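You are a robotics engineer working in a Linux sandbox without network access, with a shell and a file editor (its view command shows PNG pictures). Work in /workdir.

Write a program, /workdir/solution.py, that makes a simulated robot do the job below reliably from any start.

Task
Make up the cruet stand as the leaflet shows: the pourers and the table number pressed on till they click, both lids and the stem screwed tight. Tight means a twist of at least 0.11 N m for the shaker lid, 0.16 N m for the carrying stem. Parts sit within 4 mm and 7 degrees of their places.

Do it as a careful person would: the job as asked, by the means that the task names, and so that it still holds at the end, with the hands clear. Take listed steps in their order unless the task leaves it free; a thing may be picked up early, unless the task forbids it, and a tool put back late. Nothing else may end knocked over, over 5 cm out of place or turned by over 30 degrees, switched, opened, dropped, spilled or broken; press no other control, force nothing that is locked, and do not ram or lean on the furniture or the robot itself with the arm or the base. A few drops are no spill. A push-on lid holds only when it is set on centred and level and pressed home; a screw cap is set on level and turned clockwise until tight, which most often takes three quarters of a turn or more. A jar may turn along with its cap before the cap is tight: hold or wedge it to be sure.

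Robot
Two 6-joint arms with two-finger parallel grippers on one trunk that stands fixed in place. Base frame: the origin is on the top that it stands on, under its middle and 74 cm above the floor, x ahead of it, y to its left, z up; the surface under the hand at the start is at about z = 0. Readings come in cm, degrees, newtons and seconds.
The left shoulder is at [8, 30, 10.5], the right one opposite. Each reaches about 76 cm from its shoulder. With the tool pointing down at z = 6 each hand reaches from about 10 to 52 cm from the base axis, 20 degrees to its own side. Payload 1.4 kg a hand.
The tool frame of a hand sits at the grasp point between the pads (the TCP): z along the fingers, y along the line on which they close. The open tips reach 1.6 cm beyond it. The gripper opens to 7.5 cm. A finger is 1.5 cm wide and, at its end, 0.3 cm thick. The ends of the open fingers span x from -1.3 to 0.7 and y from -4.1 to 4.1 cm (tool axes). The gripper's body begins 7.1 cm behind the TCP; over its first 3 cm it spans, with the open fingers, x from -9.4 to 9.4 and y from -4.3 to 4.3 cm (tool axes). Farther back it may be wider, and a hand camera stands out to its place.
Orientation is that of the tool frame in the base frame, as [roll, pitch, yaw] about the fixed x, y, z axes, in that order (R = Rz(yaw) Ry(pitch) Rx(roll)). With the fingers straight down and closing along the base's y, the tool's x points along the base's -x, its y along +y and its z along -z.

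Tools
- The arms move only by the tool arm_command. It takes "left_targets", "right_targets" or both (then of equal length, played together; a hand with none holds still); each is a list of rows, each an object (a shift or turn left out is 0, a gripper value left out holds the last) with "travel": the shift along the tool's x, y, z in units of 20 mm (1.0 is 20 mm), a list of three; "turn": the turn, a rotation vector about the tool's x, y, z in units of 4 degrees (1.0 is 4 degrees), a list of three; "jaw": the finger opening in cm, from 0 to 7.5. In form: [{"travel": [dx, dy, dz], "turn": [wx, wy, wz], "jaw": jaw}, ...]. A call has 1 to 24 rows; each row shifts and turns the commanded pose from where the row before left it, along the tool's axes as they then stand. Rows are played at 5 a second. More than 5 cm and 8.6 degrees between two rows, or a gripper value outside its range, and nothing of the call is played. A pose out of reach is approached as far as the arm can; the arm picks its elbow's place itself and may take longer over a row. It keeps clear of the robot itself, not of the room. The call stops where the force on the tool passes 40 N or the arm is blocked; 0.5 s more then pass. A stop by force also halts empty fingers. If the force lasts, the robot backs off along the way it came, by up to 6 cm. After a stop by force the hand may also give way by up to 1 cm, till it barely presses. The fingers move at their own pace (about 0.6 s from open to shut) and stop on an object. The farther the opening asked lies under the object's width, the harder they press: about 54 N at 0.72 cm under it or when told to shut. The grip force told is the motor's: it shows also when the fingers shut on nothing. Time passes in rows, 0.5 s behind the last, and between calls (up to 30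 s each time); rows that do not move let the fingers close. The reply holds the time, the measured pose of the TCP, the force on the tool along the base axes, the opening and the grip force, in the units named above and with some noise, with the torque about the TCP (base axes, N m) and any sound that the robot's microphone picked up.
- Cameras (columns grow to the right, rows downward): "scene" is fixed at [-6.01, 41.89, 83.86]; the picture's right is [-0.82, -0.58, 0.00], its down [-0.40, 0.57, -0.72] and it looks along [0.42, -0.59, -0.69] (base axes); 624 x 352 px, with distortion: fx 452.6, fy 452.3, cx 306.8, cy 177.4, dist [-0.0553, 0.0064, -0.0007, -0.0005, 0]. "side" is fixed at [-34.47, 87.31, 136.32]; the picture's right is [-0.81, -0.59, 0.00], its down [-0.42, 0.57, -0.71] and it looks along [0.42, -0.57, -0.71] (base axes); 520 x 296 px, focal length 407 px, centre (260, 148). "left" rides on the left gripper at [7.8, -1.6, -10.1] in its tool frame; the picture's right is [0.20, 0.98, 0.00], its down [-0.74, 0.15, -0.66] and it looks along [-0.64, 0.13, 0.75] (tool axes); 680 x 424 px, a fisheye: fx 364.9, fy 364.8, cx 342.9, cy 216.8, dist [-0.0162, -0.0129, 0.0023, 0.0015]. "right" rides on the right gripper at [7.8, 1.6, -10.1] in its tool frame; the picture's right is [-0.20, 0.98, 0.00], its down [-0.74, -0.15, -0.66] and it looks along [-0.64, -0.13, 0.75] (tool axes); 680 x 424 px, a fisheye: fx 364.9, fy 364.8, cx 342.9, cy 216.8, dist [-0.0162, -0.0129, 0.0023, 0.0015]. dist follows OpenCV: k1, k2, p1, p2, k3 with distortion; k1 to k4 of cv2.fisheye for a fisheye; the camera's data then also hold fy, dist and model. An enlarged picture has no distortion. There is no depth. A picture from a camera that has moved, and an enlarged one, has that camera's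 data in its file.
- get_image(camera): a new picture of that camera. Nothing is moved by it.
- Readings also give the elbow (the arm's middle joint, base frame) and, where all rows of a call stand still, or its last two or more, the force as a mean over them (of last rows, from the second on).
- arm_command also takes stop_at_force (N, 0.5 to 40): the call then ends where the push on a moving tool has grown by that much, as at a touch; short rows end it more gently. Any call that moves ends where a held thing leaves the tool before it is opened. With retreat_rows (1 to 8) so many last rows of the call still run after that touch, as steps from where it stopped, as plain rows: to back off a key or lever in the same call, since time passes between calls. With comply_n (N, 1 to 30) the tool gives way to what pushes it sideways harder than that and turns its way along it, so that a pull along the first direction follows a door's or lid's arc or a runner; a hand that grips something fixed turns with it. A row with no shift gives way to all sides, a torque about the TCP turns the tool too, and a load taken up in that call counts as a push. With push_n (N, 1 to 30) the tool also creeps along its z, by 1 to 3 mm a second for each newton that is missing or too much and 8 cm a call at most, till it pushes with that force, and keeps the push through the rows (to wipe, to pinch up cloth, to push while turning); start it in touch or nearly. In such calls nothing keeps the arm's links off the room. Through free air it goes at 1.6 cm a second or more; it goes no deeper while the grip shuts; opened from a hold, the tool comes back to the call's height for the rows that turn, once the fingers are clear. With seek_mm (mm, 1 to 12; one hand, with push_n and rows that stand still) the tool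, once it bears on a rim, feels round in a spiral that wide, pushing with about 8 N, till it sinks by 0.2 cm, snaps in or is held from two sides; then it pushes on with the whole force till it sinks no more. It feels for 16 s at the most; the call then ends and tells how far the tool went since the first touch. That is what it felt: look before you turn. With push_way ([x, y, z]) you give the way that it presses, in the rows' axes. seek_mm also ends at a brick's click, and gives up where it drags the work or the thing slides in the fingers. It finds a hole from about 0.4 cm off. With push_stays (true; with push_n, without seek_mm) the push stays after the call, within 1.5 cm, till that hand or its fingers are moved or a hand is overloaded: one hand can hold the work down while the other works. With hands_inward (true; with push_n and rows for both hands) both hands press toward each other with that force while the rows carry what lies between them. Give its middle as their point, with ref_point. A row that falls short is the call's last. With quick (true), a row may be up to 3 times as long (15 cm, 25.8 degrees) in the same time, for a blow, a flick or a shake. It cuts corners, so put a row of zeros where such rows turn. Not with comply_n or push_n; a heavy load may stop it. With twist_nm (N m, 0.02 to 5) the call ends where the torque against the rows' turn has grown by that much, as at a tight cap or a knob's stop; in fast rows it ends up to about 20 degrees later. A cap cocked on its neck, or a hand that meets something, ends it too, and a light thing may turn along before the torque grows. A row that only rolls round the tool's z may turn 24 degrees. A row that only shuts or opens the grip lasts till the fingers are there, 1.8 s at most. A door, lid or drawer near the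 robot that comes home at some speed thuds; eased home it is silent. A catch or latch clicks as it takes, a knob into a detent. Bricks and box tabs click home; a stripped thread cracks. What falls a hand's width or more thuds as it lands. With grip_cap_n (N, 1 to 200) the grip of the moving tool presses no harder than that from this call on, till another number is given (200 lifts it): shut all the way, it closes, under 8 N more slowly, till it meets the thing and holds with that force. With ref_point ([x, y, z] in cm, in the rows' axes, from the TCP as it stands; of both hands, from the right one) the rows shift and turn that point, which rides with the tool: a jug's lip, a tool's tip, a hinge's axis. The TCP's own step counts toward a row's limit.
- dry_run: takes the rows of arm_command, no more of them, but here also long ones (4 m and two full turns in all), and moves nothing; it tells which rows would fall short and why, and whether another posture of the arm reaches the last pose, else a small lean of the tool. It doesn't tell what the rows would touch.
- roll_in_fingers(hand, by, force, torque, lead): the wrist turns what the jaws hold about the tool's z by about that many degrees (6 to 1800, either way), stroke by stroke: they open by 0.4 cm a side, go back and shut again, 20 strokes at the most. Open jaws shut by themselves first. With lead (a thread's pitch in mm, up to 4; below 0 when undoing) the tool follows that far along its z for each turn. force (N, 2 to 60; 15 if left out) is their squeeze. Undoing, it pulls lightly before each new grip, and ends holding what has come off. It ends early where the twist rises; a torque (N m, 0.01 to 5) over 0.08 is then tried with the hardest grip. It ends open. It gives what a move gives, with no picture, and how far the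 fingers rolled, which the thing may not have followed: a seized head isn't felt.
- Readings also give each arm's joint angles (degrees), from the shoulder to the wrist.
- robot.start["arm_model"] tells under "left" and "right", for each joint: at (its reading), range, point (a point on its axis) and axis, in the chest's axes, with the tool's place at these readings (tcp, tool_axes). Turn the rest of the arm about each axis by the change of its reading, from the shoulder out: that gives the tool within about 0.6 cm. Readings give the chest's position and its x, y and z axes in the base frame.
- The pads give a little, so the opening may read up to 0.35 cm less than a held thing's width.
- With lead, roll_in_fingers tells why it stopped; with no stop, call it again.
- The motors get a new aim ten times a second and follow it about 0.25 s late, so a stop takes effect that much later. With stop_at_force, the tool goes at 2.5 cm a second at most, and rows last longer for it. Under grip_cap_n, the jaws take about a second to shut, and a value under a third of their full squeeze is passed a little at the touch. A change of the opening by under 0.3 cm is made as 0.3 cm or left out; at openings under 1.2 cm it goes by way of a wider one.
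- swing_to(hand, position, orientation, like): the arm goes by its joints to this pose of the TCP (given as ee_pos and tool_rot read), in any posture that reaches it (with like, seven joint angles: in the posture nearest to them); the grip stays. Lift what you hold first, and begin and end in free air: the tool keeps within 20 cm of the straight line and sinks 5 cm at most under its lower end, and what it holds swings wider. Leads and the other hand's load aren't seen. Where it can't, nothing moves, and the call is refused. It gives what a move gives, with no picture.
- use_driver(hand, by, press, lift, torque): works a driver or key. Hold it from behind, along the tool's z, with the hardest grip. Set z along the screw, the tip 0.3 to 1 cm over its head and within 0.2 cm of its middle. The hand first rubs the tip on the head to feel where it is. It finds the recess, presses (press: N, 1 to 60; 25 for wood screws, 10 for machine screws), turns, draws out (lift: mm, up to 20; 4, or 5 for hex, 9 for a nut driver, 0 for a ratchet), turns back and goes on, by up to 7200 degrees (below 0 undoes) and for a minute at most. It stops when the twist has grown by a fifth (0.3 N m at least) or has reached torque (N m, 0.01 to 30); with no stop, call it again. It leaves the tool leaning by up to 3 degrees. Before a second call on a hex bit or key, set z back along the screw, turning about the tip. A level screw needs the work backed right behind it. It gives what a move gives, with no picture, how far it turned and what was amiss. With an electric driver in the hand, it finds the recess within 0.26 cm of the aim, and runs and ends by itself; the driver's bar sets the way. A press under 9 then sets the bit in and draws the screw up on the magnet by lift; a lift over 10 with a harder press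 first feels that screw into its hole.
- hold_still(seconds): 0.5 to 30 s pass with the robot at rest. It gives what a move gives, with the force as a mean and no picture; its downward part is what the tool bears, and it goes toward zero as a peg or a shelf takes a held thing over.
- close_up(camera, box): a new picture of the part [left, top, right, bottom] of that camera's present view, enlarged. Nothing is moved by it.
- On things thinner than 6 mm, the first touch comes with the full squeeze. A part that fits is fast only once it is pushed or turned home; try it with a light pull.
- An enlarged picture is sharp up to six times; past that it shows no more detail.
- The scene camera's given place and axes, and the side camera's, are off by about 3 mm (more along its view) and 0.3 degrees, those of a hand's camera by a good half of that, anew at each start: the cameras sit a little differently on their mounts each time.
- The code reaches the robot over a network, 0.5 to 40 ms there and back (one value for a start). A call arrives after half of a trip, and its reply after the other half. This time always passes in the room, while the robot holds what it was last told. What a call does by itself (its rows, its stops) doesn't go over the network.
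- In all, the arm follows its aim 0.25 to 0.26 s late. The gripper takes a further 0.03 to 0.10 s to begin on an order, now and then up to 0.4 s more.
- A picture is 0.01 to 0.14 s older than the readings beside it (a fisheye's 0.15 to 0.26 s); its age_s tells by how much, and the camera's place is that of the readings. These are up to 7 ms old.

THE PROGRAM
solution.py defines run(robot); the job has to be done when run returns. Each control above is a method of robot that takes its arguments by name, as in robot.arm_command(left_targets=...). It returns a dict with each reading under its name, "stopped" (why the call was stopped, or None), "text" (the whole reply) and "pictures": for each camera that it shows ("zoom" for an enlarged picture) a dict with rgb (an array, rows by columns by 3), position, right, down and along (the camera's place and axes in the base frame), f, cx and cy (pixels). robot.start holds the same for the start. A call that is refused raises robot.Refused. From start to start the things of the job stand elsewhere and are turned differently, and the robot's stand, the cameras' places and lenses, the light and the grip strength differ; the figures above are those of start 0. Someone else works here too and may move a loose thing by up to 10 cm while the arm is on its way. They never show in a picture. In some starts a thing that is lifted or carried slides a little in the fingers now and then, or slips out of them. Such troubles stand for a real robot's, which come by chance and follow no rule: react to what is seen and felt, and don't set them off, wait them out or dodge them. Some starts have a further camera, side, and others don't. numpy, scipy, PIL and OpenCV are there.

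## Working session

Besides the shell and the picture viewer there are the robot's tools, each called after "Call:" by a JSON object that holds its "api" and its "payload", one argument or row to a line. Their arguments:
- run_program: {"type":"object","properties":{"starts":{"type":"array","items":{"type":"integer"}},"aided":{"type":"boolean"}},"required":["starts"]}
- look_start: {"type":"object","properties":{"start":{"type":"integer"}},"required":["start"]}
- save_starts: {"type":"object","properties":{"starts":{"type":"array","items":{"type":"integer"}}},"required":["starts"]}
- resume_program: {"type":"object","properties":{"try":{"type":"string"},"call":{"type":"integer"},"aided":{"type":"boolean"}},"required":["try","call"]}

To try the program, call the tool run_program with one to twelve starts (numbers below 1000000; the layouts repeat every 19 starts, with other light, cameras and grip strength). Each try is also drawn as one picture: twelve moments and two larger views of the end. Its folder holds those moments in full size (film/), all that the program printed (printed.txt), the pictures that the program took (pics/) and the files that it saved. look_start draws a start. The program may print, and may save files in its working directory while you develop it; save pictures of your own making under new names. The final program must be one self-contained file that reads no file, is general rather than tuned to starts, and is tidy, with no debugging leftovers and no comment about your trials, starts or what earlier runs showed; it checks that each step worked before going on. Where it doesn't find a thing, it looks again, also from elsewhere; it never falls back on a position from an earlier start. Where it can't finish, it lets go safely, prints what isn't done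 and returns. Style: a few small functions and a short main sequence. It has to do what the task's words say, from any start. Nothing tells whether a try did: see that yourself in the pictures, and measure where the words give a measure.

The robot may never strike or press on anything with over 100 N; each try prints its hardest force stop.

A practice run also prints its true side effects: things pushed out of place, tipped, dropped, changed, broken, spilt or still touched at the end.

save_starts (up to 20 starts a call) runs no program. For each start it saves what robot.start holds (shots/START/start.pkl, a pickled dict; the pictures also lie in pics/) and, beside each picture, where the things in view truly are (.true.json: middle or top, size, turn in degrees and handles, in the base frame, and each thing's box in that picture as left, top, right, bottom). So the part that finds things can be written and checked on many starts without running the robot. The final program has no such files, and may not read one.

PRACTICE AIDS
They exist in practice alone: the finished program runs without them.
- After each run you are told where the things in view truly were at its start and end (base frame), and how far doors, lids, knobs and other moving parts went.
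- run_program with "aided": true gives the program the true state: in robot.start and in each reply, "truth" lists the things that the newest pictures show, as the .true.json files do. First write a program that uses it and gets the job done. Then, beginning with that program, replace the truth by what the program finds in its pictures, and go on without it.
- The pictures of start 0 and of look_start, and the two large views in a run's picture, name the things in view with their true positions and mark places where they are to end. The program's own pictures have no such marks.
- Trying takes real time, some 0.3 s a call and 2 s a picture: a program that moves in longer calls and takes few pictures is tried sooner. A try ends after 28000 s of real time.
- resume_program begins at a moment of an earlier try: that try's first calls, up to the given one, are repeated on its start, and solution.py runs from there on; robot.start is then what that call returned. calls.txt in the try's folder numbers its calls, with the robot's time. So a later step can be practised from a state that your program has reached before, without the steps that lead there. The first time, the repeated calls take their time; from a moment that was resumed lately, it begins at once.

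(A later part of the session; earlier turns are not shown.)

```bash
cd /workdir; ls; ls src dev tmp; wc -l src/*.py; cat build.sh; cat src/m1_geo.py src/m2_shapes.py
```

```text
__pycache__
build.sh
dev
mont.py
pics
runs
shots
solution.py
src
start0
tmp
dev:
e1.py
e2.py
e3.py
e4.py
ed.py
err.pkl
exp_common.py
fit.py
geo.py
geofit.py
kin0.py
lib.py
mesh.py
mock.py
shapefit.py
shapes0.py
src_v1
src_v2
src_v3
src_v4
src_v5
t.py
t2.py
tr.py

src:
dbg.py
m1_geo.py
m2_shapes.py
m3_see.py
m4_world.py
m5_plan.py
m6_find.py
m7_hands.py
m8_task.py
x1.py
x_resume.py

tmp:
a.png
a.txt
b.txt
c.py
c1.pkl
c1.py
c2.py
d.py
d001.pkl
d002.pkl
d003.pkl
d004.pkl
e.py
f.py
g.py
lid.py
log.txt
m.png
n1.py
n2.py
n3.py
n4.py
o1.txt
o19_0.png
o19_1.png
o19_2.png
o19_3.png
o19_4.png
o19_5.png
o19_6.png
o2.txt
o22_0.png
o22_1.png
o22_2.png
o22_3.png
o22_4.png
o22_5.png
o22_6.png
o29_0.png
o29_1.png
o29_2.png
o29_3.png
o29_4.png
o29_5.png
o29_6.png
o31_0.png
o31_1.png
o31_2.png
o31_3.png
o31_4.png
o31_5.png
o31_6.png
o33_0.png
o33_1.png
o33_2.png
o33_3.png
o33_4.png
o33_5.png
o33_6.png
o34_0.png
o34_1.png
o34_2.png
o34_3.png
o34_4.png
o34_5.png
o34_6.png
o36_0.png
o36_1.png
o36_2.png
o36_3.png
o36_4.png
o36_5.png
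o36_6.png
o37_0.png
o37_1.png
o37_2.png
o37_3.png
o37_4.png
o37_5.png
o37_6.png
p.py
pair.py
pair2.py
pv.py
r1.py
s1.py
s12.png
s13.png
s14.png
s15.png
s16.png
s17.png
s18.png
s2.png
s2.py
s3.png
sp.py
sum.sh
sweep.py
t.py
t1.txt
t2.txt
troubles.pkl
v001_scene.jpg
v002_side.jpg
v003_left.jpg
v004_right.jpg
   82 src/dbg.py
  144 src/m1_geo.py
  151 src/m2_shapes.py
  184 src/m3_see.py
  336 src/m4_world.py
  241 src/m5_plan.py
  195 src/m6_find.py
  254 src/m7_hands.py
  126 src/m8_task.py
   51 src/x1.py
   53 src/x_resume.py
 1817 total
#!/bin/bash
# usage: build.sh extra.py...   (dev build)
cd /workdir/src; cat m1_geo.py dbg.py m[2-9]_*.py "$@" > ../solution.py
"""Make up a cruet stand with two arms.

One Kalman filter holds the poses of all things and cameras and the errors of both arms. It is fed by fitting the
outlines of the parts' models to pictures. Grasps and paths are planned against the same models.
Lengths are in cm, angles in degrees, poses are 4 x 4 matrices, and every part's frame sits at its foot, z up.
"""
import itertools
import re
from collections import namedtuple
from contextlib import suppress
from copy import copy
from functools import partial

import cv2
import numpy as np
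from scipy.ndimage import maximum_filter
from scipy.sparse.csgraph import dijkstra
from scipy.spatial.distance import cdist
from scipy.spatial.transform import Rotation


class Trouble(Exception):
    """A step did not work."""


class Missing(Trouble):
    """A thing is not where it was thought to be."""

    def __init__(self, thing):
        super().__init__(f'the {thing.name} is not where it was')
        thing.misses = 9


# ---------------------------------------------------------------- geometry

inv = np.linalg.inv
length = partial(np.linalg.norm, axis=-1)
X, Y, Z = np.eye(3)
RANDOM = np.random.default_rng(0)


def unit(v):
    return v / (length(v)[..., None] + 1e-12)


def frame(axes, at=(0, 0, 0)):
    T = np.zeros(np.broadcast_shapes(np.shape(axes)[:-2], np.shape(at)[:-1]) + (4, 4))
    T[..., :3, :3], T[..., :3, 3], T[..., 3, 3] = axes, at, 1
    return T


def pose(turn=(0, 0, 0), at=(0, 0, 0)):
    axes = Rotation.from_rotvec(np.reshape(turn, (-1, 3)), degrees=True).as_matrix()
    return frame(axes.reshape(np.shape(turn) + (3,)), at)


def shift(x=0.0, y=0.0, z=0.0):
    return frame(np.eye(3), np.stack(np.broadcast_arrays(x, y, z), -1))


def spin(axis, angle):
    return pose(np.multiply.outer(angle, axis))


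def nudge(T, step):
    return T @ pose(step[..., :3], step[..., 3:])


def change(A, B):
    """The turn and shift, in A's axes, that take A to B."""
    D = inv(A) @ B
    turn = Rotation.from_matrix(D[..., :3, :3].reshape(-1, 3, 3)).as_rotvec(degrees=True)
    return np.concatenate([turn.reshape(D.shape[:-2] + (3,)), D[..., :3, 3]], -1)


def spaced(poses):
    """The poses after the first, with more put in where two lie farther apart than a row may go."""
    steps = change(poses[:-1], poses[1:])
    counts = np.maximum(length(steps[:, :3]) / 8, length(steps[:, 3:]) / 4.5).astype(int) + 1
    return np.concatenate([nudge(T, np.arange(1, n + 1)[:, None] / n * step) for T, step, n in zip(poses, steps, counts)])


def apply(T, points):
    return np.asarray(points) @ np.swapaxes(T[..., :3, :3], -1, -2) + (T[:3, 3] if T.ndim == 2 else T[..., None, :3, 3])


def adjoint(T):
    """Maps a small turn and shift in T's own axes to the frame that T is given in."""
    R = T[:3, :3]
    return np.block([[R, np.zeros((3, 3))], [np.radians(np.cross(T[:3, 3], R.T).T), R]])


def tilt(T):
    return np.degrees(np.arccos(np.clip(T[..., 2, 2], -1, 1)))


def lying(T):
    return 45 < tilt(T) < 135


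def heading(v):
    return np.degrees(np.arctan2(v[..., 1], v[..., 0]))


def leaning(yaw, lean):
    """A tool whose fingers point down, leant towards the compass direction yaw."""
    return spin(Z, yaw) @ spin(Y, 180 - np.asarray(lean))


# ---------------------------------------------------------------- kinematics

LINKS = np.array([[0, 0, 0], [2, 0, 0], [0, 0, 26.4], [24.5, 0, 6], [7.4, 0, 0], [0, 0, 0]])
AXES = np.array([Z, Y, Y, Y, Z, X])
FLANGE = pose(90 * Y, (16.63, 0, -4.4))
LOW = np.array([-115, -88, -62, -88, -88, -118])
HIGH = np.array([115, 118, 85, 88, 88, 118])


def forward(base, q):
    """Frames of the six links and of the tool."""
    frames = [shift(*base)]
    for i in range(6):
        frames.append(frames[-1] @ pose(q[..., i, None] * AXES[i], LINKS[i]))
    return frames[1:] + [frames[-1] @ FLANGE]


def inverse(base, T):
    """Joint angles for tool poses; the arm is stretched where they lie out of reach."""
    T = T @ inv(FLANGE)
    wrist, d = T[..., :3, 3] - base, T[..., :3, 0]
    out = unit(wrist * [1, 1, 0])
    across = np.cross(Z, out)
    pitch = np.arctan2(-d[..., 2], np.sum(d * out, -1))
    r = length(wrist[..., :2]) - LINKS[1, 0] - LINKS[4, 0] * np.cos(pitch)
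    z = wrist[..., 2] + LINKS[4, 0] * np.sin(pitch)
    a, b, c = length(LINKS[2]), length(LINKS[3]), np.hypot(r, z)
    upper = np.arctan2(z, r) + np.arccos(np.clip((a * a + c * c - b * b) / (2 * a * c), -1, 1))
    fore = np.arctan2(z - a * np.sin(upper), r - a * np.cos(upper)) - np.arctan2(LINKS[3, 2], LINKS[3, 0])
    top = np.sin(pitch)[..., None] * out + np.cos(pitch)[..., None] * Z
    roll = np.arctan2(np.sum(T[..., :3, 1] * top, -1), np.sum(T[..., :3, 2] * top, -1))
    return np.degrees(np.stack([np.arctan2(out[..., 1], out[..., 0]), np.pi / 2 - upper, upper - fore - np.pi / 2,
                                pitch + fore, np.arcsin(np.clip(np.sum(d * across, -1), -1, 1)), roll], -1))


# ---------------------------------------------------------------- models of the things

# How the logarithms of red, green and blue change when a thing of that colour is entered across its outline.
# Zeros stand for a change either way. Plain things only hide others.
COLOURS = dict(dict.fromkeys(['plain', 'steel', 'plate', 'glaze', 'paper', 'hand'], (0, 0, 0)),
               yellow=(.5, .5, -1), red=(1, -1, 0), green=(-1, 1, 0), white=(.33, .33, .33), black=(-.33, -.33, -.33),
               wood=(.6, -1, -.3), tray=(0, -.3, -.7))
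POLARITY = np.array(list(COLOURS.values()), np.float32)
BACKDROPS = np.isin([*COLOURS, 'table'], ['tray', 'paper', 'table'])
# How much redder and bluer than green each hue is, in logarithms. All colours but these and wood are greys.
HUES = dict(grey=(0, .02), tray=(.17, -.18), red=(.6, 0), green=(-.35, -.4), yellow=(.18, -.9))
HUE_OF = np.array([list(HUES).index(name if name in HUES else 'tray' if name == 'wood' else 'grey') for name in COLOURS])

Mesh = namedtuple('Mesh', 'quads normals quad_colours edges edge_colours')
Solid = namedtuple('Solid', 'radius low high x y half_x half_y wall', defaults=(0, 0, 0, 0, None))
Grip = namedtuple('Grip', 'height depth width yaws', defaults=[np.arange(0, 360, 15)])
# A shape's tilts are those at which it may rest, with how likely each is; its turns are the span of distinct yaws.
Shape = namedtuple('Shape', 'mesh solids grip tilts turns socket', defaults=(None, {0: 1}, 360, None))
STANDING = {0: 1, 90: .7}


def loft(colour, rings, T=np.eye(4), step=0.5):
    """Faces and edges of the surface through anticlockwise rings, listed from the bottom over the outside to the top."""
    rings = apply(T, rings)
    V = np.concatenate([np.linspace(a, b, int(length(b - a).max() / step) + 1, endpoint=False)
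                        for a, b in zip(rings, rings[1:])] + [rings[-1:]])
    W = np.roll(V, -1, 1)
    quads = np.stack([V[:-1], W[:-1], W[1:], V[1:]], 2)
    n = unit(np.cross(quads[:, :, 2] - quads[:, :, 0], quads[:, :, 3] - quads[:, :, 1]))
    edges = np.concatenate([np.stack([V[1:-1], W[1:-1], n[:-1], n[1:]], 2).reshape(-1, 4, 3),
                            np.stack([V[:-1], V[1:], n, np.roll(n, 1, 1)], 2).reshape(-1, 4, 3)])
    edges = edges[(length(edges[:, 0] - edges[:, 1]) > 1e-3) & (np.sum(edges[:, 2] * edges[:, 3], 1) < .99999)]
    c = list(COLOURS).index(colour)
    return Mesh(quads.reshape(-1, 4, 3), n.reshape(-1, 3), np.full(n[..., 0].size, c), edges, np.full(len(edges), c))


def lathe(colour, profile, T=np.eye(4), sides=32):
    a = np.arange(sides) * 2 * np.pi / sides
    circle = np.c_[np.cos(a), np.sin(a), 0 * a] * 2 / (1 + np.cos(np.pi / sides))
    return loft(colour, [r * circle + z * Z for r, z in profile], T)


def ring(colour, inner, outer, low, high, at):
    return lathe(colour, [(inner, low), (outer, low), (outer, high), (inner, high), (inner, low)], shift(*at))


def slab(colour, half_x, half_y, profile, T=np.eye(4), step=0.5):
    """A rectangle swept with a profile of (corner radius, height); a radius of None closes the surface."""
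    corners = np.array([[1, 1], [-1, 1], [-1, -1], [1, -1], [1, 1]]) * [half_x, half_y]
    centres, angles = [], []
    for k, (a, b) in enumerate(zip(corners, corners[1:])):
        side = np.linspace(a, b, int(length(b - a) / step) + 1, endpoint=False)
        centres += [a] * 6 + list(side)
        angles += list(np.linspace(k, k + 1, 6, endpoint=False)) + [k + 1] * len(side)
    centres, angles = np.c_[centres, np.zeros(len(centres))], np.array(angles) * np.pi / 2
    outward = np.c_[np.cos(angles), np.sin(angles), 0 * angles]
    return loft(colour, [(0 * centres if r is None else centres + r * outward) + z * Z for r, z in profile], T, 2 * step)


def merge(*meshes):
    return Mesh(*map(np.concatenate, zip(*meshes)))


def cruet(colour):
    profile = [(0, 0), (2.21, 0), (2.4, .21), (2.4, 6.1), (2.14, 7.2), (1.6, 8), (1.28, 8.8), (1.15, 9.6), (1.15, 10.6),
               (.85, 10.6), (.85, 8), (0, 8)]
    solids = [Solid(2.4, 0, 7.3), Solid(1.7, 0, 8.7), Solid(1.15, 0, 10.6)]
    return Shape(lathe(colour, profile), solids, Grip(5.2, .3, 4.8), STANDING, 0)


def shaker(colour):
    profile = [(0, 0), (1.72, 0), (1.9, .21), (1.9, 4.6), (1.7, 5), (1.42, 5.01), (1.42, 6), (1.2, 6), (1.2, 5), (0, 5)]
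    return Shape(lathe(colour, profile), [Solid(1.9, 0, 5), Solid(1.45, 0, 6)], Grip(3.4, .8, 3.8), STANDING, 0)


def socket(radius, height):
    return Shape(ring('plain', radius - .35, radius, 0, height, (0, 0)), [Solid(radius, 0, height)])


def finger(side):
    """A finger whose pad lies in the plane y = 0."""
    sections = [(-6.3, .5, -9.4, .2, 2.6), (-5.1, .5, -9.4, .2, 2.6), (-3.4, .75, -5.5, .2, 1.6), (-2, .7, -3.75, .17, 1.1),
                (-1, .7, -2.65, .04, .7), (1.56, .67, -.52, 0, .27)]
    rings = []
    for z, front, back, inner, outer in sections:
        low, high = sorted([side * inner, side * outer])
        corners = np.array([[front, low, z], [front, high, z], [back, high, z], [back, low, z], [front, low, z]])
        rings.append(np.concatenate([np.linspace(a, b, n, endpoint=False)
                                     for a, b, n in zip(corners, corners[1:], (2, 10, 2, 10))]))
    return loft('hand', rings + [0 * rings[-1] + rings[-1].mean(0)])


RINGS = dict(yellow=(3, 6.2, 2.55), red=(3, -6.2, 2.55), white=(-3.8, 6.2, 2.05), black=(-3.8, -6.2, 2.05),
             green=(-4, 0, 1.75))
STUD = (3, 0)
STAND = Shape(
    merge(slab('plate', 4.1, 7.1, [(None, 0), (2, .3), (2.9, .3), (2.9, .9), (None, .9)]),
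          lathe('steel', [(1.1, .9), (1.1, 1.3), (.3, 1.3), (.3, 2.6), (0, 2.6)], shift(*STUD), 20),
          *[ring(colour, r, r + .35, .9, 2.5, (x, y)) for colour, (x, y, r) in RINGS.items()]),
    [Solid(2.9, 0, .9, 0, 0, 4.1, 7.1), Solid(.3, 0, 2.6, *STUD)]
    + [Solid(r + .17, 0, 2.5, x, y, wall=.17) for x, y, r in RINGS.values()])
HOLDER = Shape(
    merge(lathe('green', [(0, 0), (1.45, 0), (1.6, .2), (1.6, 4.4), (1.27, 4.4), (1.27, 3), (0, 3)]),
          lathe('plain', [(0, 3), (1.15, 3), (1.15, 6.5), (0, 6.5)], sides=12)),
    [Solid(1.6, 0, 4.4), Solid(1.2, 0, 6.6)], Grip(3.6, .8, 3.2), STANDING, 0)
LID = Shape(
    lathe('steel', [(0, 0), (1.9, 0), (1.9, 1), (1.76, 1.4), (1.53, 1.7), (.8, 1.87), (0, 1.9)]),
    [Solid(1.9, 0, 1.9)], Grip(.85, 1.2, 3.8), {0: 1, 180: .7}, 0)
STEM = Shape(
    merge(lathe('steel', [(0, 0), (1.15, 0), (1.15, 1.9), (.49, 2.45), (.49, 9.9)]),
          lathe('wood', [(0, 9.9), (1.05, 9.9), (1.4, 10.4), (1.4, 12.7), (1.05, 13.1), (0, 13.1)]),
          lathe('steel', [(.38, 13.1), (.38, 14.1), (.25, 14.3), (0, 14.3)], sides=20)),
    [Solid(1.15, 0, 2.2), Solid(.5, 0, 14.3), Solid(1.4, 9.9, 13.1)], Grip(11.5, .3, 2.8), STANDING, 0,
    socket(1.5, 1.8))
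POURER = Shape(
    merge(lathe('black', [(0, 0), (.65, 0), (.76, .3), (.76, 1.45), (1.25, 1.451), (1.25, 2.45), (0, 2.5)]),
          lathe('steel', [(.26, 2.5), (.26, 4.2)], sides=16), lathe('plain', [(.26, 4.2), (.7, 5.5), (0, 5.6)], sides=8)),
    [Solid(.76, 0, 2), Solid(1.25, 1.45, 2.5), Solid(.7, 2, 5.6)], Grip(2.5, 1.1, 2.5), {0: 1, 90: .9}, 0,
    socket(1.2, 1.3))
NUMBER = Shape(
    merge(lathe('red', [(0, 0), (1.2, 0), (1.2, 1.5), (.9, 1.64), (0, 1.64)]),
          slab('red', .16, 2.15, [(None, 1.64), (.05, 1.64), (.05, 5), (None, 5)])),
    [Solid(1.2, 0, 1.6), Solid(.05, 1.6, 5, 0, 0, .16, 2.15)], Grip(2.3, 1.15, 4.4, np.array([0, 180])), {0: 1, 105: 1})
TRAY = Shape(slab('tray', 14.3, 11.8, [(None, 0), (1.7, 0), (1.7, .95), (.5, .4), (None, .4)], step=1),
             [Solid(1.7, 0, .4, 0, 0, 14.3, 11.8), Solid(1.5, 0, .8, 0, 0, 14.3, 11.8, .2)], turns=180)
LEAFLET = Shape(slab('paper', .1, 21.1, [(None, 0), (.02, 0), (.02, 30.5), (None, 30.5)], step=1),
                [Solid(.1, 0, 30.5, 0, 0, .2, 21)], None, {29: 1}, 50)
KINDS = {'stand': STAND, 'first tray': TRAY, 'second tray': TRAY, 'leaflet': LEAFLET, 'oil cruet': cruet('yellow'),
         'vinegar cruet': cruet('red'), 'toothpick holder': HOLDER, 'table number': NUMBER,
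         'pepper shaker': shaker('black'), 'stem': STEM, 'first pourer': POURER, 'second pourer': POURER,
         'salt shaker': shaker('glaze'), 'first lid': LID, 'second lid': LID}
FINGERS = {side: Shape(finger(side), []) for side in (-1, 1)}
PALM = slab('plain', 1, 4.3, [(None, -8.8), (.1, -8.8), (.1, -5.8), (None, -5.8)], shift(.3))


def row_of_balls(start, end, radius):
    return np.c_[np.linspace(start, end, n := int(length(np.subtract(end, start)) / max(radius, .6)) + 2), [radius] * n]


# Balls (x, y, z, radius) that fill a finger, the rest of the hand, and the links that carry it.
FINGER_BALLS = np.concatenate([row_of_balls((.7 - r, r, z), (back + r, r, z), r) for z, back, r in [
    (1.43, -.6, .15), (.8, -1.3, .21), (0, -2, .27), (-1, -2.7, .36), (-2, -3.8, .55), (-3.4, -5.6, .8),
    (-5.4, -9.4, 1.3)]])
HAND_BALLS = np.concatenate(
    [row_of_balls((x, -3.2, -7.8), (x, 3.2, -7.8), 1.4) for x in (-.7, -3.2, -5.6, -8.1)]
    + [row_of_balls((-4.4, 0, -11), (-4.4, 0, -17), 3.1), row_of_balls((-8.2, -2, -9.8), (-8.2, 2, -9.8), 1.4),
       row_of_balls((-1, 0, -11.5), (7, 0, -11.5), 1.5)])
LINK_BALLS = {0: row_of_balls((0, 0, -7), (0, 0, 0), 5), 1: row_of_balls((0, 0, 0), (0, 0, 26.4), 4.5),
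              2: row_of_balls((3, 0, 5), (24.5, 0, 6), 4), 3: row_of_balls((7.4, 0, 0), (7.4, 0, 7), 3.5)}
```

```bash
cd /workdir; cat src/m3_see.py
```

```text
# ---------------------------------------------------------------- pictures

class Picture:
    """A picture with its lens. Its colour cast is that of an earlier one, or else of its own bright parts."""

    def __init__(self, data, earlier=None):
        self.rgb = data['rgb'].astype(np.float32)
        logs = np.log(cv2.GaussianBlur(self.rgb, (0, 0), 1.2) + 12)
        chroma, bright = logs[..., ::2] - logs[..., 1:2], logs[..., 1] >= np.percentile(logs[..., 1], 80)
        self.cast = earlier.cast if earlier else np.median(chroma[bright], 0)
        self.hues = np.argmin([length(chroma - (self.cast + hue)) for hue in HUES.values()], 0).astype(np.int8)
        self.tints = (logs @ np.where(POLARITY.any(1)[:, None], POLARITY, .33).T).astype(np.float16)
        self.size = np.array(self.rgb.shape[1::-1])
        self.focal = np.array([data['f'], data.get('fy', data['f'])])
        self.centre = np.array([data['cx'], data['cy']])
        self.model, self.dist = data.get('model'), data.get('dist')
        u, _, vt = np.linalg.svd(np.array([data['right'], data['down'], data['along']]).T)
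        self.given = frame(u @ vt, data['position'])

    def project(self, Q):
        """Pixels of points in the camera's frame."""
        if self.model == 'fisheye':
            r = length(Q[..., :2]) + 1e-9
            angle = np.minimum(np.arctan2(r, Q[..., 2]), 1.4)
            xy = Q[..., :2] * (angle * np.polyval(np.r_[self.dist[::-1], 1], angle ** 2) / r)[..., None]
        else:
            xy = np.clip(Q[..., :2] / np.maximum(Q[..., 2:], 1e-3), -1.5, 1.5)
            if self.model:
                k1, k2, p1, p2, k3 = self.dist
                r2 = np.sum(xy * xy, -1, keepdims=True)
                xy = xy * (np.polyval([k3, k2, k1, 1], r2) + 2 * xy @ [[p2], [p1]]) + r2 * [p2, p1]
        return xy * self.focal + self.centre

    def inside(self, uv, border=0):
        return ((uv > border) & (uv < self.size - 1 - border)).all(-1)

    def pixel(self, uv):
        """Index of the nearest pixels."""
        uv = np.clip(uv + .5, 0, self.size - 1).astype(int)
        return uv[..., 1], uv[..., 0]

    def render(self, placed, balls=np.zeros((0, 4))):
        """Distance and colour per pixel of (mesh, pose) pairs and of balls, all in the camera's frame."""
        outlines, far, colours = [], [], []
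        for mesh, T in placed:
            front = np.sum((inv(T)[:3, 3] - mesh.quads[:, 0]) * mesh.normals, 1) > 0
            Q = apply(T, mesh.quads[front])
            uv = self.project(Q)
            shown = (Q[..., 2].min(1) > 1) & (uv.max(1) > 0).all(1) & (uv.min(1) < self.size).all(1)
            outlines += list(uv[shown])
            far += list(length(Q[shown].mean(1)))
            colours += list(mesh.quad_colours[front][shown])
        balls = balls[balls[:, 2] > balls[:, 3]]
        across = unit(np.cross(balls[:, :3], Y))
        rim = balls[:, None, :3] + 1.1 * balls[:, None, 3:] * np.stack(
            [np.cos(a) * across + np.sin(a) * np.cross(unit(balls[:, :3]), across) for a in np.arange(10) * np.pi / 5], 1)
        outlines += list(self.project(rim))
        far += list(length(balls[:, :3]) - balls[:, 3])
        face = np.full(self.rgb.shape[:2], -1, np.int32)
        for k in np.argsort(far)[::-1].tolist():
            cv2.fillConvexPoly(face, np.rint(outlines[k] * 16).astype(np.int32), k, 8, 4)
        return np.append(far, 1e3)[face], np.array(colours + [0] * len(balls) + [-1])[face]

    def outline(self, mesh, T, rendered=None):
        """The visible outline of a mesh: its points, their pixels, outward normals, colours and weights."""
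        E = mesh.edges
        middle = (E[:, 0] + E[:, 1]) / 2
        sight = inv(T)[:3, 3] - middle
        keep = (np.sum(sight * E[:, 2], 1) * np.sum(sight * E[:, 3], 1) < 0) & (mesh.edge_colours > 0)
        E, points, colours = E[keep], middle[keep], mesh.edge_colours[keep]
        Q = apply(T, points)
        uv, far = self.project(Q), length(Q)
        along = self.project(apply(T, E[:, 1])) - self.project(apply(T, E[:, 0]))
        normals = unit(along[:, ::-1] * [1, -1])
        outward = self.project(apply(T, points + .01 * (E[:, 2] + E[:, 3]))) - uv
        normals *= np.sign(np.sum(normals * outward, 1))[:, None]
        keep = Q[:, 2] > 2
        if rendered:
            depth, colour = rendered
            outer, inner = self.pixel(uv + 2.5 * normals), self.pixel(uv - 1.5 * normals)
            keep &= (self.inside(uv, 6) & (depth[outer] > far - .45) & (depth[inner] > far - 2)
                     & (colour[inner] == colours) & ((colour[outer] != colours) | (depth[outer] > far + 3)))
        return points[keep], uv[keep], normals[keep], colours[keep], np.minimum(length(along)[keep] / 4, 1.5)

    def motion(self, T, points):
        """Pixels that points of a body move per degree and per cm of the body's own turn and shift."""
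        steps = np.concatenate([np.radians(np.cross(np.eye(3)[:, None], points)), np.eye(3)[:, None] + 0 * points])
        return np.moveaxis(self.project(apply(T, points + steps / 1e3)) - self.project(apply(T, points)), 0, -1) * 1e3

    def edges(self, uv, normals, colours, reach):
        """Offsets along the normals, and strengths, of the four likeliest edges of the right colour at each point."""
        offsets = np.arange(-reach - 2, reach + 2.01, .5)
        profile = 0
        for aside in (-1.5, 0, 1.5):
            at = ((uv + aside * normals[:, ::-1] * [1, -1])[:, None] + offsets[:, None] * normals[:, None])
            profile += cv2.remap(self.rgb, at.astype(np.float32), None, cv2.INTER_CUBIC, None, cv2.BORDER_REPLICATE) / 3
        root = np.sqrt(np.maximum(profile, 0) + 12)
        steep = length(profile[:, 2:-6] - profile[:, 6:-2]) / (2 * root[:, 4:-4].mean(2))
        step, polarity = 2 * np.log(root[:, :-8] / root[:, 8:]), POLARITY[colours][:, None]
        agrees = np.sum(step * polarity, 2) / (length(step) * length(polarity) + .02)
        gate = np.where(polarity.any(2), np.clip(4 * agrees, 0, 1), 1)[:, 1:-1]
        a, b, c = steep[:, :-2], steep[:, 1:-1], steep[:, 2:]
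        where = offsets[5:-5] + .5 * np.clip(.5 * (a - c) / np.minimum(a - 2 * b + c, -1e-6), -.5, .5)
        strength = np.where((b > a) & (b >= c), gate * b * b / (b * b + 1.44), 0)
        best = np.argsort(-strength, 1)[:, :4]
        return np.take_along_axis(where, best, 1), np.take_along_axis(strength, best, 1)

    def contrast(self, uv, normals, colours, gap):
        """From -0.3 to 1: how well the colour steps across the outline at each point."""
        inner, outer = [self.tints[self.pixel(uv + side * normals) + (colours,)].astype(np.float32) for side in (-gap, gap)]
        step = inner - outer
        return np.maximum(np.tanh(4 * np.where(POLARITY[colours].any(-1), step, np.abs(step))), -.3) * self.inside(uv)

    def painted(self, mesh, poses, depth, count=40):
        """From 0 to 1: whether the visible surface of a mesh has its hues, at each of some poses that are much alike."""
        quads, centres = mesh.quads, mesh.quads.mean(1)
        facing = np.sum(unit(inv(poses[len(poses) // 2])[:3, 3] - centres) * mesh.normals, 1).clip(0)
        area = length(np.cross(quads[:, 2] - quads[:, 0], quads[:, 3] - quads[:, 1])) * facing * (mesh.quad_colours > 0)
        some = evenly(area, count)
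        Q = apply(poses, centres[some])
        pixel = self.pixel(uv := self.project(Q))
        shown = self.inside(uv) & (depth[pixel] > length(Q) - 1.5)
        share = (np.sum(shown & (self.hues[pixel] == HUE_OF[mesh.quad_colours[some]]), 1) + .4) / (shown.sum(1) + 1)
        return np.clip(4 * share - .6, 0, 1)


def evenly(weights, count):
    """So many indices, spread evenly by weight."""
    return np.searchsorted(np.cumsum(weights), (np.arange(count) + .5) / count * weights.sum())


def search(picture, uv, normals, colours, weights, motion):
    """Try out the main ways in which an outline may be off. Gives the best offset, and what stays free after it."""
    some = RANDOM.choice(len(uv), min(len(uv), 300), False, weights / weights.sum())
    uv, normals, colours, motion = uv[some], normals[some], colours[some], motion[some]
    _, spread, ways = np.linalg.svd(np.concatenate(motion) / np.sqrt(len(uv)), full_matrices=False)
    count = min(np.sum(spread > 1), 8) if spread[0] > 2.5 else 0
    spread, ways = spread[:count], ways[:count]
    best = np.zeros((1, count))
    if count:
        tries = RANDOM.normal(size=(int(np.clip(300 * spread[0], 1000, 5000)), count)) * 1.4
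        for gap in np.geomspace(np.clip(spread[0] / 2, 3.5, 14), 2, 5 + 3 * (spread[0] > 8)):
            moved = uv + np.moveaxis(motion @ ways.T @ tries.T, 2, 0)
            score = picture.contrast(moved, normals, colours, gap).mean(1) - .003 * np.sum(tries ** 2, 1)
            best = tries[np.argsort(-score)[:30]]
            tries = np.r_[best, np.repeat(best, 20, 0) + RANDOM.normal(size=(600, count)) * np.minimum((.6 * gap - .5) / spread, .5)]
    return best[0] @ ways, np.eye(motion.shape[2]) - ways.T * np.maximum(1 - 1.5 / spread, 0) @ ways


def fit(picture, placed, others, balls, root):
    """Fit (mesh, pose) pairs to a picture. Each has seven unknowns, turn, shift and swelling, which are root @ u
    with u of unit variance. Gives u, what the picture tells of it, and each mesh's share of found outline."""
    roots = root.reshape(len(placed), 7, -1)
    u, trust = np.zeros(len(root)), np.ones(len(placed))
    for reach in 0, 8, 5, 4:
        now = [(mesh, nudge(T, (r @ u)[:6])) for (mesh, T), r in zip(placed, roots)]
        rendered = picture.render(now + others, balls)
        lines = [picture.outline(mesh, T, rendered) for mesh, T in now]
        motion = np.concatenate([picture.motion(T, line[0]) @ r[:6] for (_, T), line, r in zip(now, lines, roots)])
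        _, uv, normals, colours, weights = map(np.concatenate, zip(*lines))
        owner = np.repeat(np.arange(len(lines)), [len(line[0]) for line in lines])
        seen = np.bincount(owner, weights, len(placed))
        if len(uv) < 10:
            return 0 * u, np.zeros_like(root), 0 * seen, 0 * seen
        if reach == 0:
            free = np.eye(len(u))
            for group in [owner >= 0] + [owner == k for k in np.argsort(-seen) if seen[k] > 8]:
                step, rest = search(picture, (uv + motion @ u)[group], normals[group], colours[group], weights[group],
                                    motion[group] @ free)
                u, free = u + free @ step, free @ rest
            continue
        offsets, strengths = picture.edges(uv, normals, colours, reach)
        rows = np.einsum('ij,ijk->ik', normals, motion) + roots[owner, 6]
        offsets += (rows @ u - roots[owner, 6] @ u)[:, None]
        for blur in np.geomspace(reach / 2.5, max(reach / 6, .7), 6):
            likely = strengths * np.exp(-.5 * ((offsets - (rows @ u)[:, None]) / blur) ** 2)
            share = likely / (likely.sum(1, keepdims=True) + .1) * (weights * trust[owner])[:, None] / (2 * blur) ** 2
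            told = rows.T * share.sum(1) @ rows
            u = np.linalg.solve(told + np.eye(len(u)), rows.T @ np.sum(share * offsets, 1))
        found = np.bincount(owner, weights * likely.max(1), len(placed)) / (seen + 1e-6)
        trust = np.clip(found * 10 - 1.2, 0, 1) * np.clip(seen / 10 - .5, 0, 1) if reach < 8 else trust
    return u, told, found * [picture.painted(mesh, T[None], rendered[0])[0] for mesh, T in now], seen
```

```bash
cd /workdir; cat src/m6_find.py
```

```text
# ---------------------------------------------------------------- finding things

AREA = np.array([[12, -68], [70, 48]])
View = namedtuple('View', 'picture back hands balls')


def keep(room, camera, picture):
    """A picture with where it was taken from and where the robot was in it."""
    room.look(camera, picture=picture)
    bodies, placed, others, balls = room.stage(camera, picture)
    fingers = [pair for body, pair in zip(bodies, placed) if body not in room.things]
    return View(picture, inv(room.view(camera, picture)), fingers + others, balls)


def overview(room, centre, asides=(0, -28, 28)):
    """Enlarged views from the fixed camera, along the table."""
    pictures = [room.snap(room.scene, centre + aside * Y, 24) for aside in asides]
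    return [keep(room, room.scene, picture) for picture in pictures if picture]


def tour(room, centre, asides):
    """Views from both hands, turned outwards from a point by these angles. A hand that holds something stays put."""
    views = []
    for arm in room.arms:
        for aside in asides[:1] if arm.held else asides:
            if not arm.held:
                with suppress(Trouble):
                    travel(room, arm, arm.lookout(heading(centre - arm.base) + aside * arm.side))
            views.append(keep(room, arm.camera, room.snap(arm.camera)))
    return views


def resting(shape, lean):
    """A thing at rest with that tilt, on the floor and centred over the origin, and its radius there."""
    corners = apply(spin(Y, lean), shape.mesh.quads[:, 0])
    size = np.ptp(corners, axis=0) * [.5, .5, 0]
    return shift(*-corners.min(0) - size) @ spin(Y, lean), length(size)


def floor(room, places):
    """The places, raised on to whatever level floor is there."""
    places = np.c_[places[:, :2], np.zeros(len(places))]
    for height in .4, .9:
        for thing in room.things:
            if not thing.shape.grip:
                places[thing.distance(places * [1, 1, 0] + (height - .1) * Z) < 0, 2] = height
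    return places


def match(scenes, mesh, poses, gap, exact):
    """By view, how well a mesh shows at each of some poses that are much alike, and how much that counts.
    What is hidden or runs along a backdrop's edge does not count; what other things explain counts against it."""
    found, count = np.zeros((2, len(scenes), len(poses))), 70 if exact else 24
    for k, ((picture, back, *_), (depth, colour)) in enumerate(scenes):
        placed = back @ poses
        T = placed[len(poses) // 2]
        if not np.any((placed[:, 2, 3] > 5) & picture.inside(picture.project(placed[:, :3, 3]), -40)):
            continue
        points, _, normals, colours, weights = picture.outline(mesh, T, exact and picture.render([(mesh, T)]))
        if weights.sum() < 4:
            continue
        some = evenly(weights, count)
        Q = apply(placed, points[some])
        uv, normals, colours = picture.project(Q), normals[some], colours[some]
        pixels = max(gap * picture.focal[0] / length(T[:3, 3]), 1.5)
        inner, outer = picture.pixel(uv - pixels * normals), picture.pixel(uv + pixels * normals)
        shown = picture.inside(uv, 3) & (np.minimum(depth[inner], depth[outer]) > length(Q) - 1.5)
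        shown &= (colour[inner] == colour[outer]) | ~(BACKDROPS[colour[inner]] & BACKDROPS[colour[outer]])
        fresh = (colour[inner] != colours) & (colour[inner] == colour[outer])
        votes = picture.contrast(uv, normals, colours, pixels)
        votes -= .5 * np.abs(picture.contrast(uv, normals[:, ::-1] * [1, -1], colours, pixels))
        votes *= picture.painted(mesh, placed, depth, count // 2)[:, None]
        found[:, k] = np.mean(shown * fresh * votes, 1), min(weights.sum() / 40, 2) ** .5 * shown.mean(1)
    return found


def scan(room, scenes, shape, lean, centre, half, step, turn, exact):
    """By yaw, the best score and pose on a square grid of a thing that rests with that tilt.
    An exact scan lets the views disagree a little on the place."""
    rest, radius = resting(shape, lean)
    side, turns = np.arange(-half, half + step / 2, step), 360 if 45 < lean < 135 else shape.turns
    places = floor(room, centre + np.array(list(itertools.product(side, side)))) * [1, 1, bool(shape.grip)]
    free = cdist(places, [arm.base for arm in room.arms]).min(1) < 62 + radius / 2
    for thing, height in itertools.product(room.things, {.6 + rest[2, 3], middle(shape, rest)[2] + .6}):
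        free &= thing.name == 'socket' or thing.distance(places + height * Z) > .3
    mesh, likely, found = shape.mesh, shape.tilts[lean], [(-1, shift(*centre))]
    if shape.socket and not lean:
        mesh, likely = merge(mesh, shape.socket.mesh), np.where(places[:, 2] == .4, 1, .7)
    for yaw in np.arange(0, turns or 1, max(np.degrees(1.5 * step / radius), turn)) - turns / 2 if free.any() else ():
        poses, maps = frame(np.eye(3), places) @ spin(Z, yaw) @ rest, np.zeros((2, len(scenes), len(places)))
        maps[..., free] = match(scenes, mesh, poses[free], .75 * step, exact)
        scores = maps.prod(0)
        if exact:
            scores = .1 * scores + .9 * maximum_filter(scores.reshape(-1, len(side), len(side)), (1, 5, 5)).reshape(scores.shape)
        scores = np.where(free, likely * scores.sum(0) / (maps[1].sum(0) + .5), -1)
        found.append((scores.max(), poses[scores.argmax()]))
    return max(found, key=score)


def middle(shape, T):
    corners = shape.mesh.quads[:, 0]
    return apply(T, (corners.min(0) + corners.max(0)) / 2)


def spot(room, views, shape, area):
    """How well, and at which pose, a thing shows best in the views."""
    scenes = [(view, view.picture.render([(thing.shape.mesh, view.back @ thing.T) for thing in room.things] + view.hands,
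                                         view.balls)) for view in views]
    (half, turn), guesses = (5, 60) if shape.grip else (8, 0), []
    tiles = list(itertools.product(*map(np.arange, area[0] + half, area[1] + half / 2, [2 * half] * 2)))
    for lean in shape.tilts:
        step, search = .45 + resting(shape, lean)[1] / 20, partial(scan, room, scenes, shape, lean)
        rough = sorted([search(centre, half, step, turn, False) for centre in tiles], key=score)
        finer = sorted([search(middle(shape, T)[:2], 1.5, step, 0, False) for _, T in rough[-6:]], key=score)
        guesses += [search(middle(shape, T)[:2], 1.75, .4 * step, turn / 4, True) for quality, T in finer[-3:]
                    if quality > .6 * finer[-1][0]]
    DBG.best = sorted(guesses, key=score)[::-1]  # dbg
    return max(guesses, key=score, default=rough[0])


def locate(room, thing, views, area, enough=.26):
    """Put a thing where it shows best, if it shows well enough anywhere."""
    DBG.save(room, thing, views, area)  # dbg
    quality, T = spot(room, views, thing.shape, area)
    DBG.located(thing, quality, T)  # dbg
    if quality > enough:
        thing.put(room.table, T, *((7, .5) if lying(T) else ((.7, .7, 2 * bool(thing.shape.turns)), (.5, .5, .1))))
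        room.things.append(thing)
        if thing.shape.socket and not lying(T):
            room.things.append(Body(thing, np.eye(4), np.zeros(6), thing.shape.socket, 'socket'))
    return quality > enough


def around(centre, reach):
    return np.clip(centre[:2] + [[-reach], [reach]], *AREA)


def work_area(room):
    """The part of the table round both trays, or all of it while these are not known."""
    corners = [apply(thing.T, thing.shape.mesh.quads[:, 0])[:, :2] for thing in room.things if thing.shape is TRAY]
    return np.clip([np.min(corners, (0, 1)) - 10, np.max(corners, (0, 1)) + 10], *AREA) if len(corners) == 2 else AREA


def survey(room):
    """Look for all things; gives them by name. One that does not show is looked for again when it is needed."""
    centre = np.r_[AREA.mean(0), 0]
    things = {name: Body(room.table, shift(*centre), np.zeros(6), shape, name) for name, shape in KINDS.items()}
    stand, views = things['stand'], overview(room, centre)
    for arm in room.arms:
        travel(room, arm, arm.lookout(arm.q[0]))
    for asides in (90,), (10,), (50,):
        if locate(room, stand, views, AREA):
            break
        tour(room, centre, asides)
        views = overview(room, centre)
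    else:
        raise Trouble('the stand was not found')
    views = []
    for asides in (0, 42), (-8, 22, 60):
        views += tour(room, stand.T[:3, 3], asides) + overview(room, stand.T[:3, 3])
        for thing in things.values():
            if thing not in room.things:
                behind = around(stand.T[:3, 3] + 25 * X, 12)
                locate(room, thing, views, behind if thing.shape is LEAFLET else work_area(room))
        if all(thing in room.things for thing in things.values() if thing.shape.grip):
            break
    return things


def find_again(room, thing):
    """Look for a thing anew: from where the hands are, then from elsewhere and farther afield.
    If what it stood on is gone as well, that is looked for."""
    last, before = middle(thing.shape, thing.T), list(room.things)
    if thing.parent in room.things:
        tour(room, last, [10])
        looks, thing.misses = [room.look(camera, last) for camera in room.cameras], 0
        lost = [body for body in thing.chain()[:-1] if max(look.get(body, 0) for look in looks) < .3]
        if thing not in lost:
            return
        thing = lost[-1]
    riders = [other for other in before if thing in other.chain()]
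    room.things = [other for other in before if other not in riders]
    try:
        views = [keep(room, arm.camera, room.snap(arm.camera)) for arm in room.arms]
        for asides, reach, enough in ((), 12, .42), ((0, 25), 16, .32), ((-15, 45), None, .26):
            views += tour(room, last, asides) + overview(room, last, [0] if reach else [-28, 28])
            if locate(room, thing, views, around(last, reach) if reach else work_area(room), enough):
                before = room.things + [other for other in riders if other is not thing and other.name != 'socket']
                break
    finally:
        room.things = before
        for other in riders:
            other.misses = 0
```

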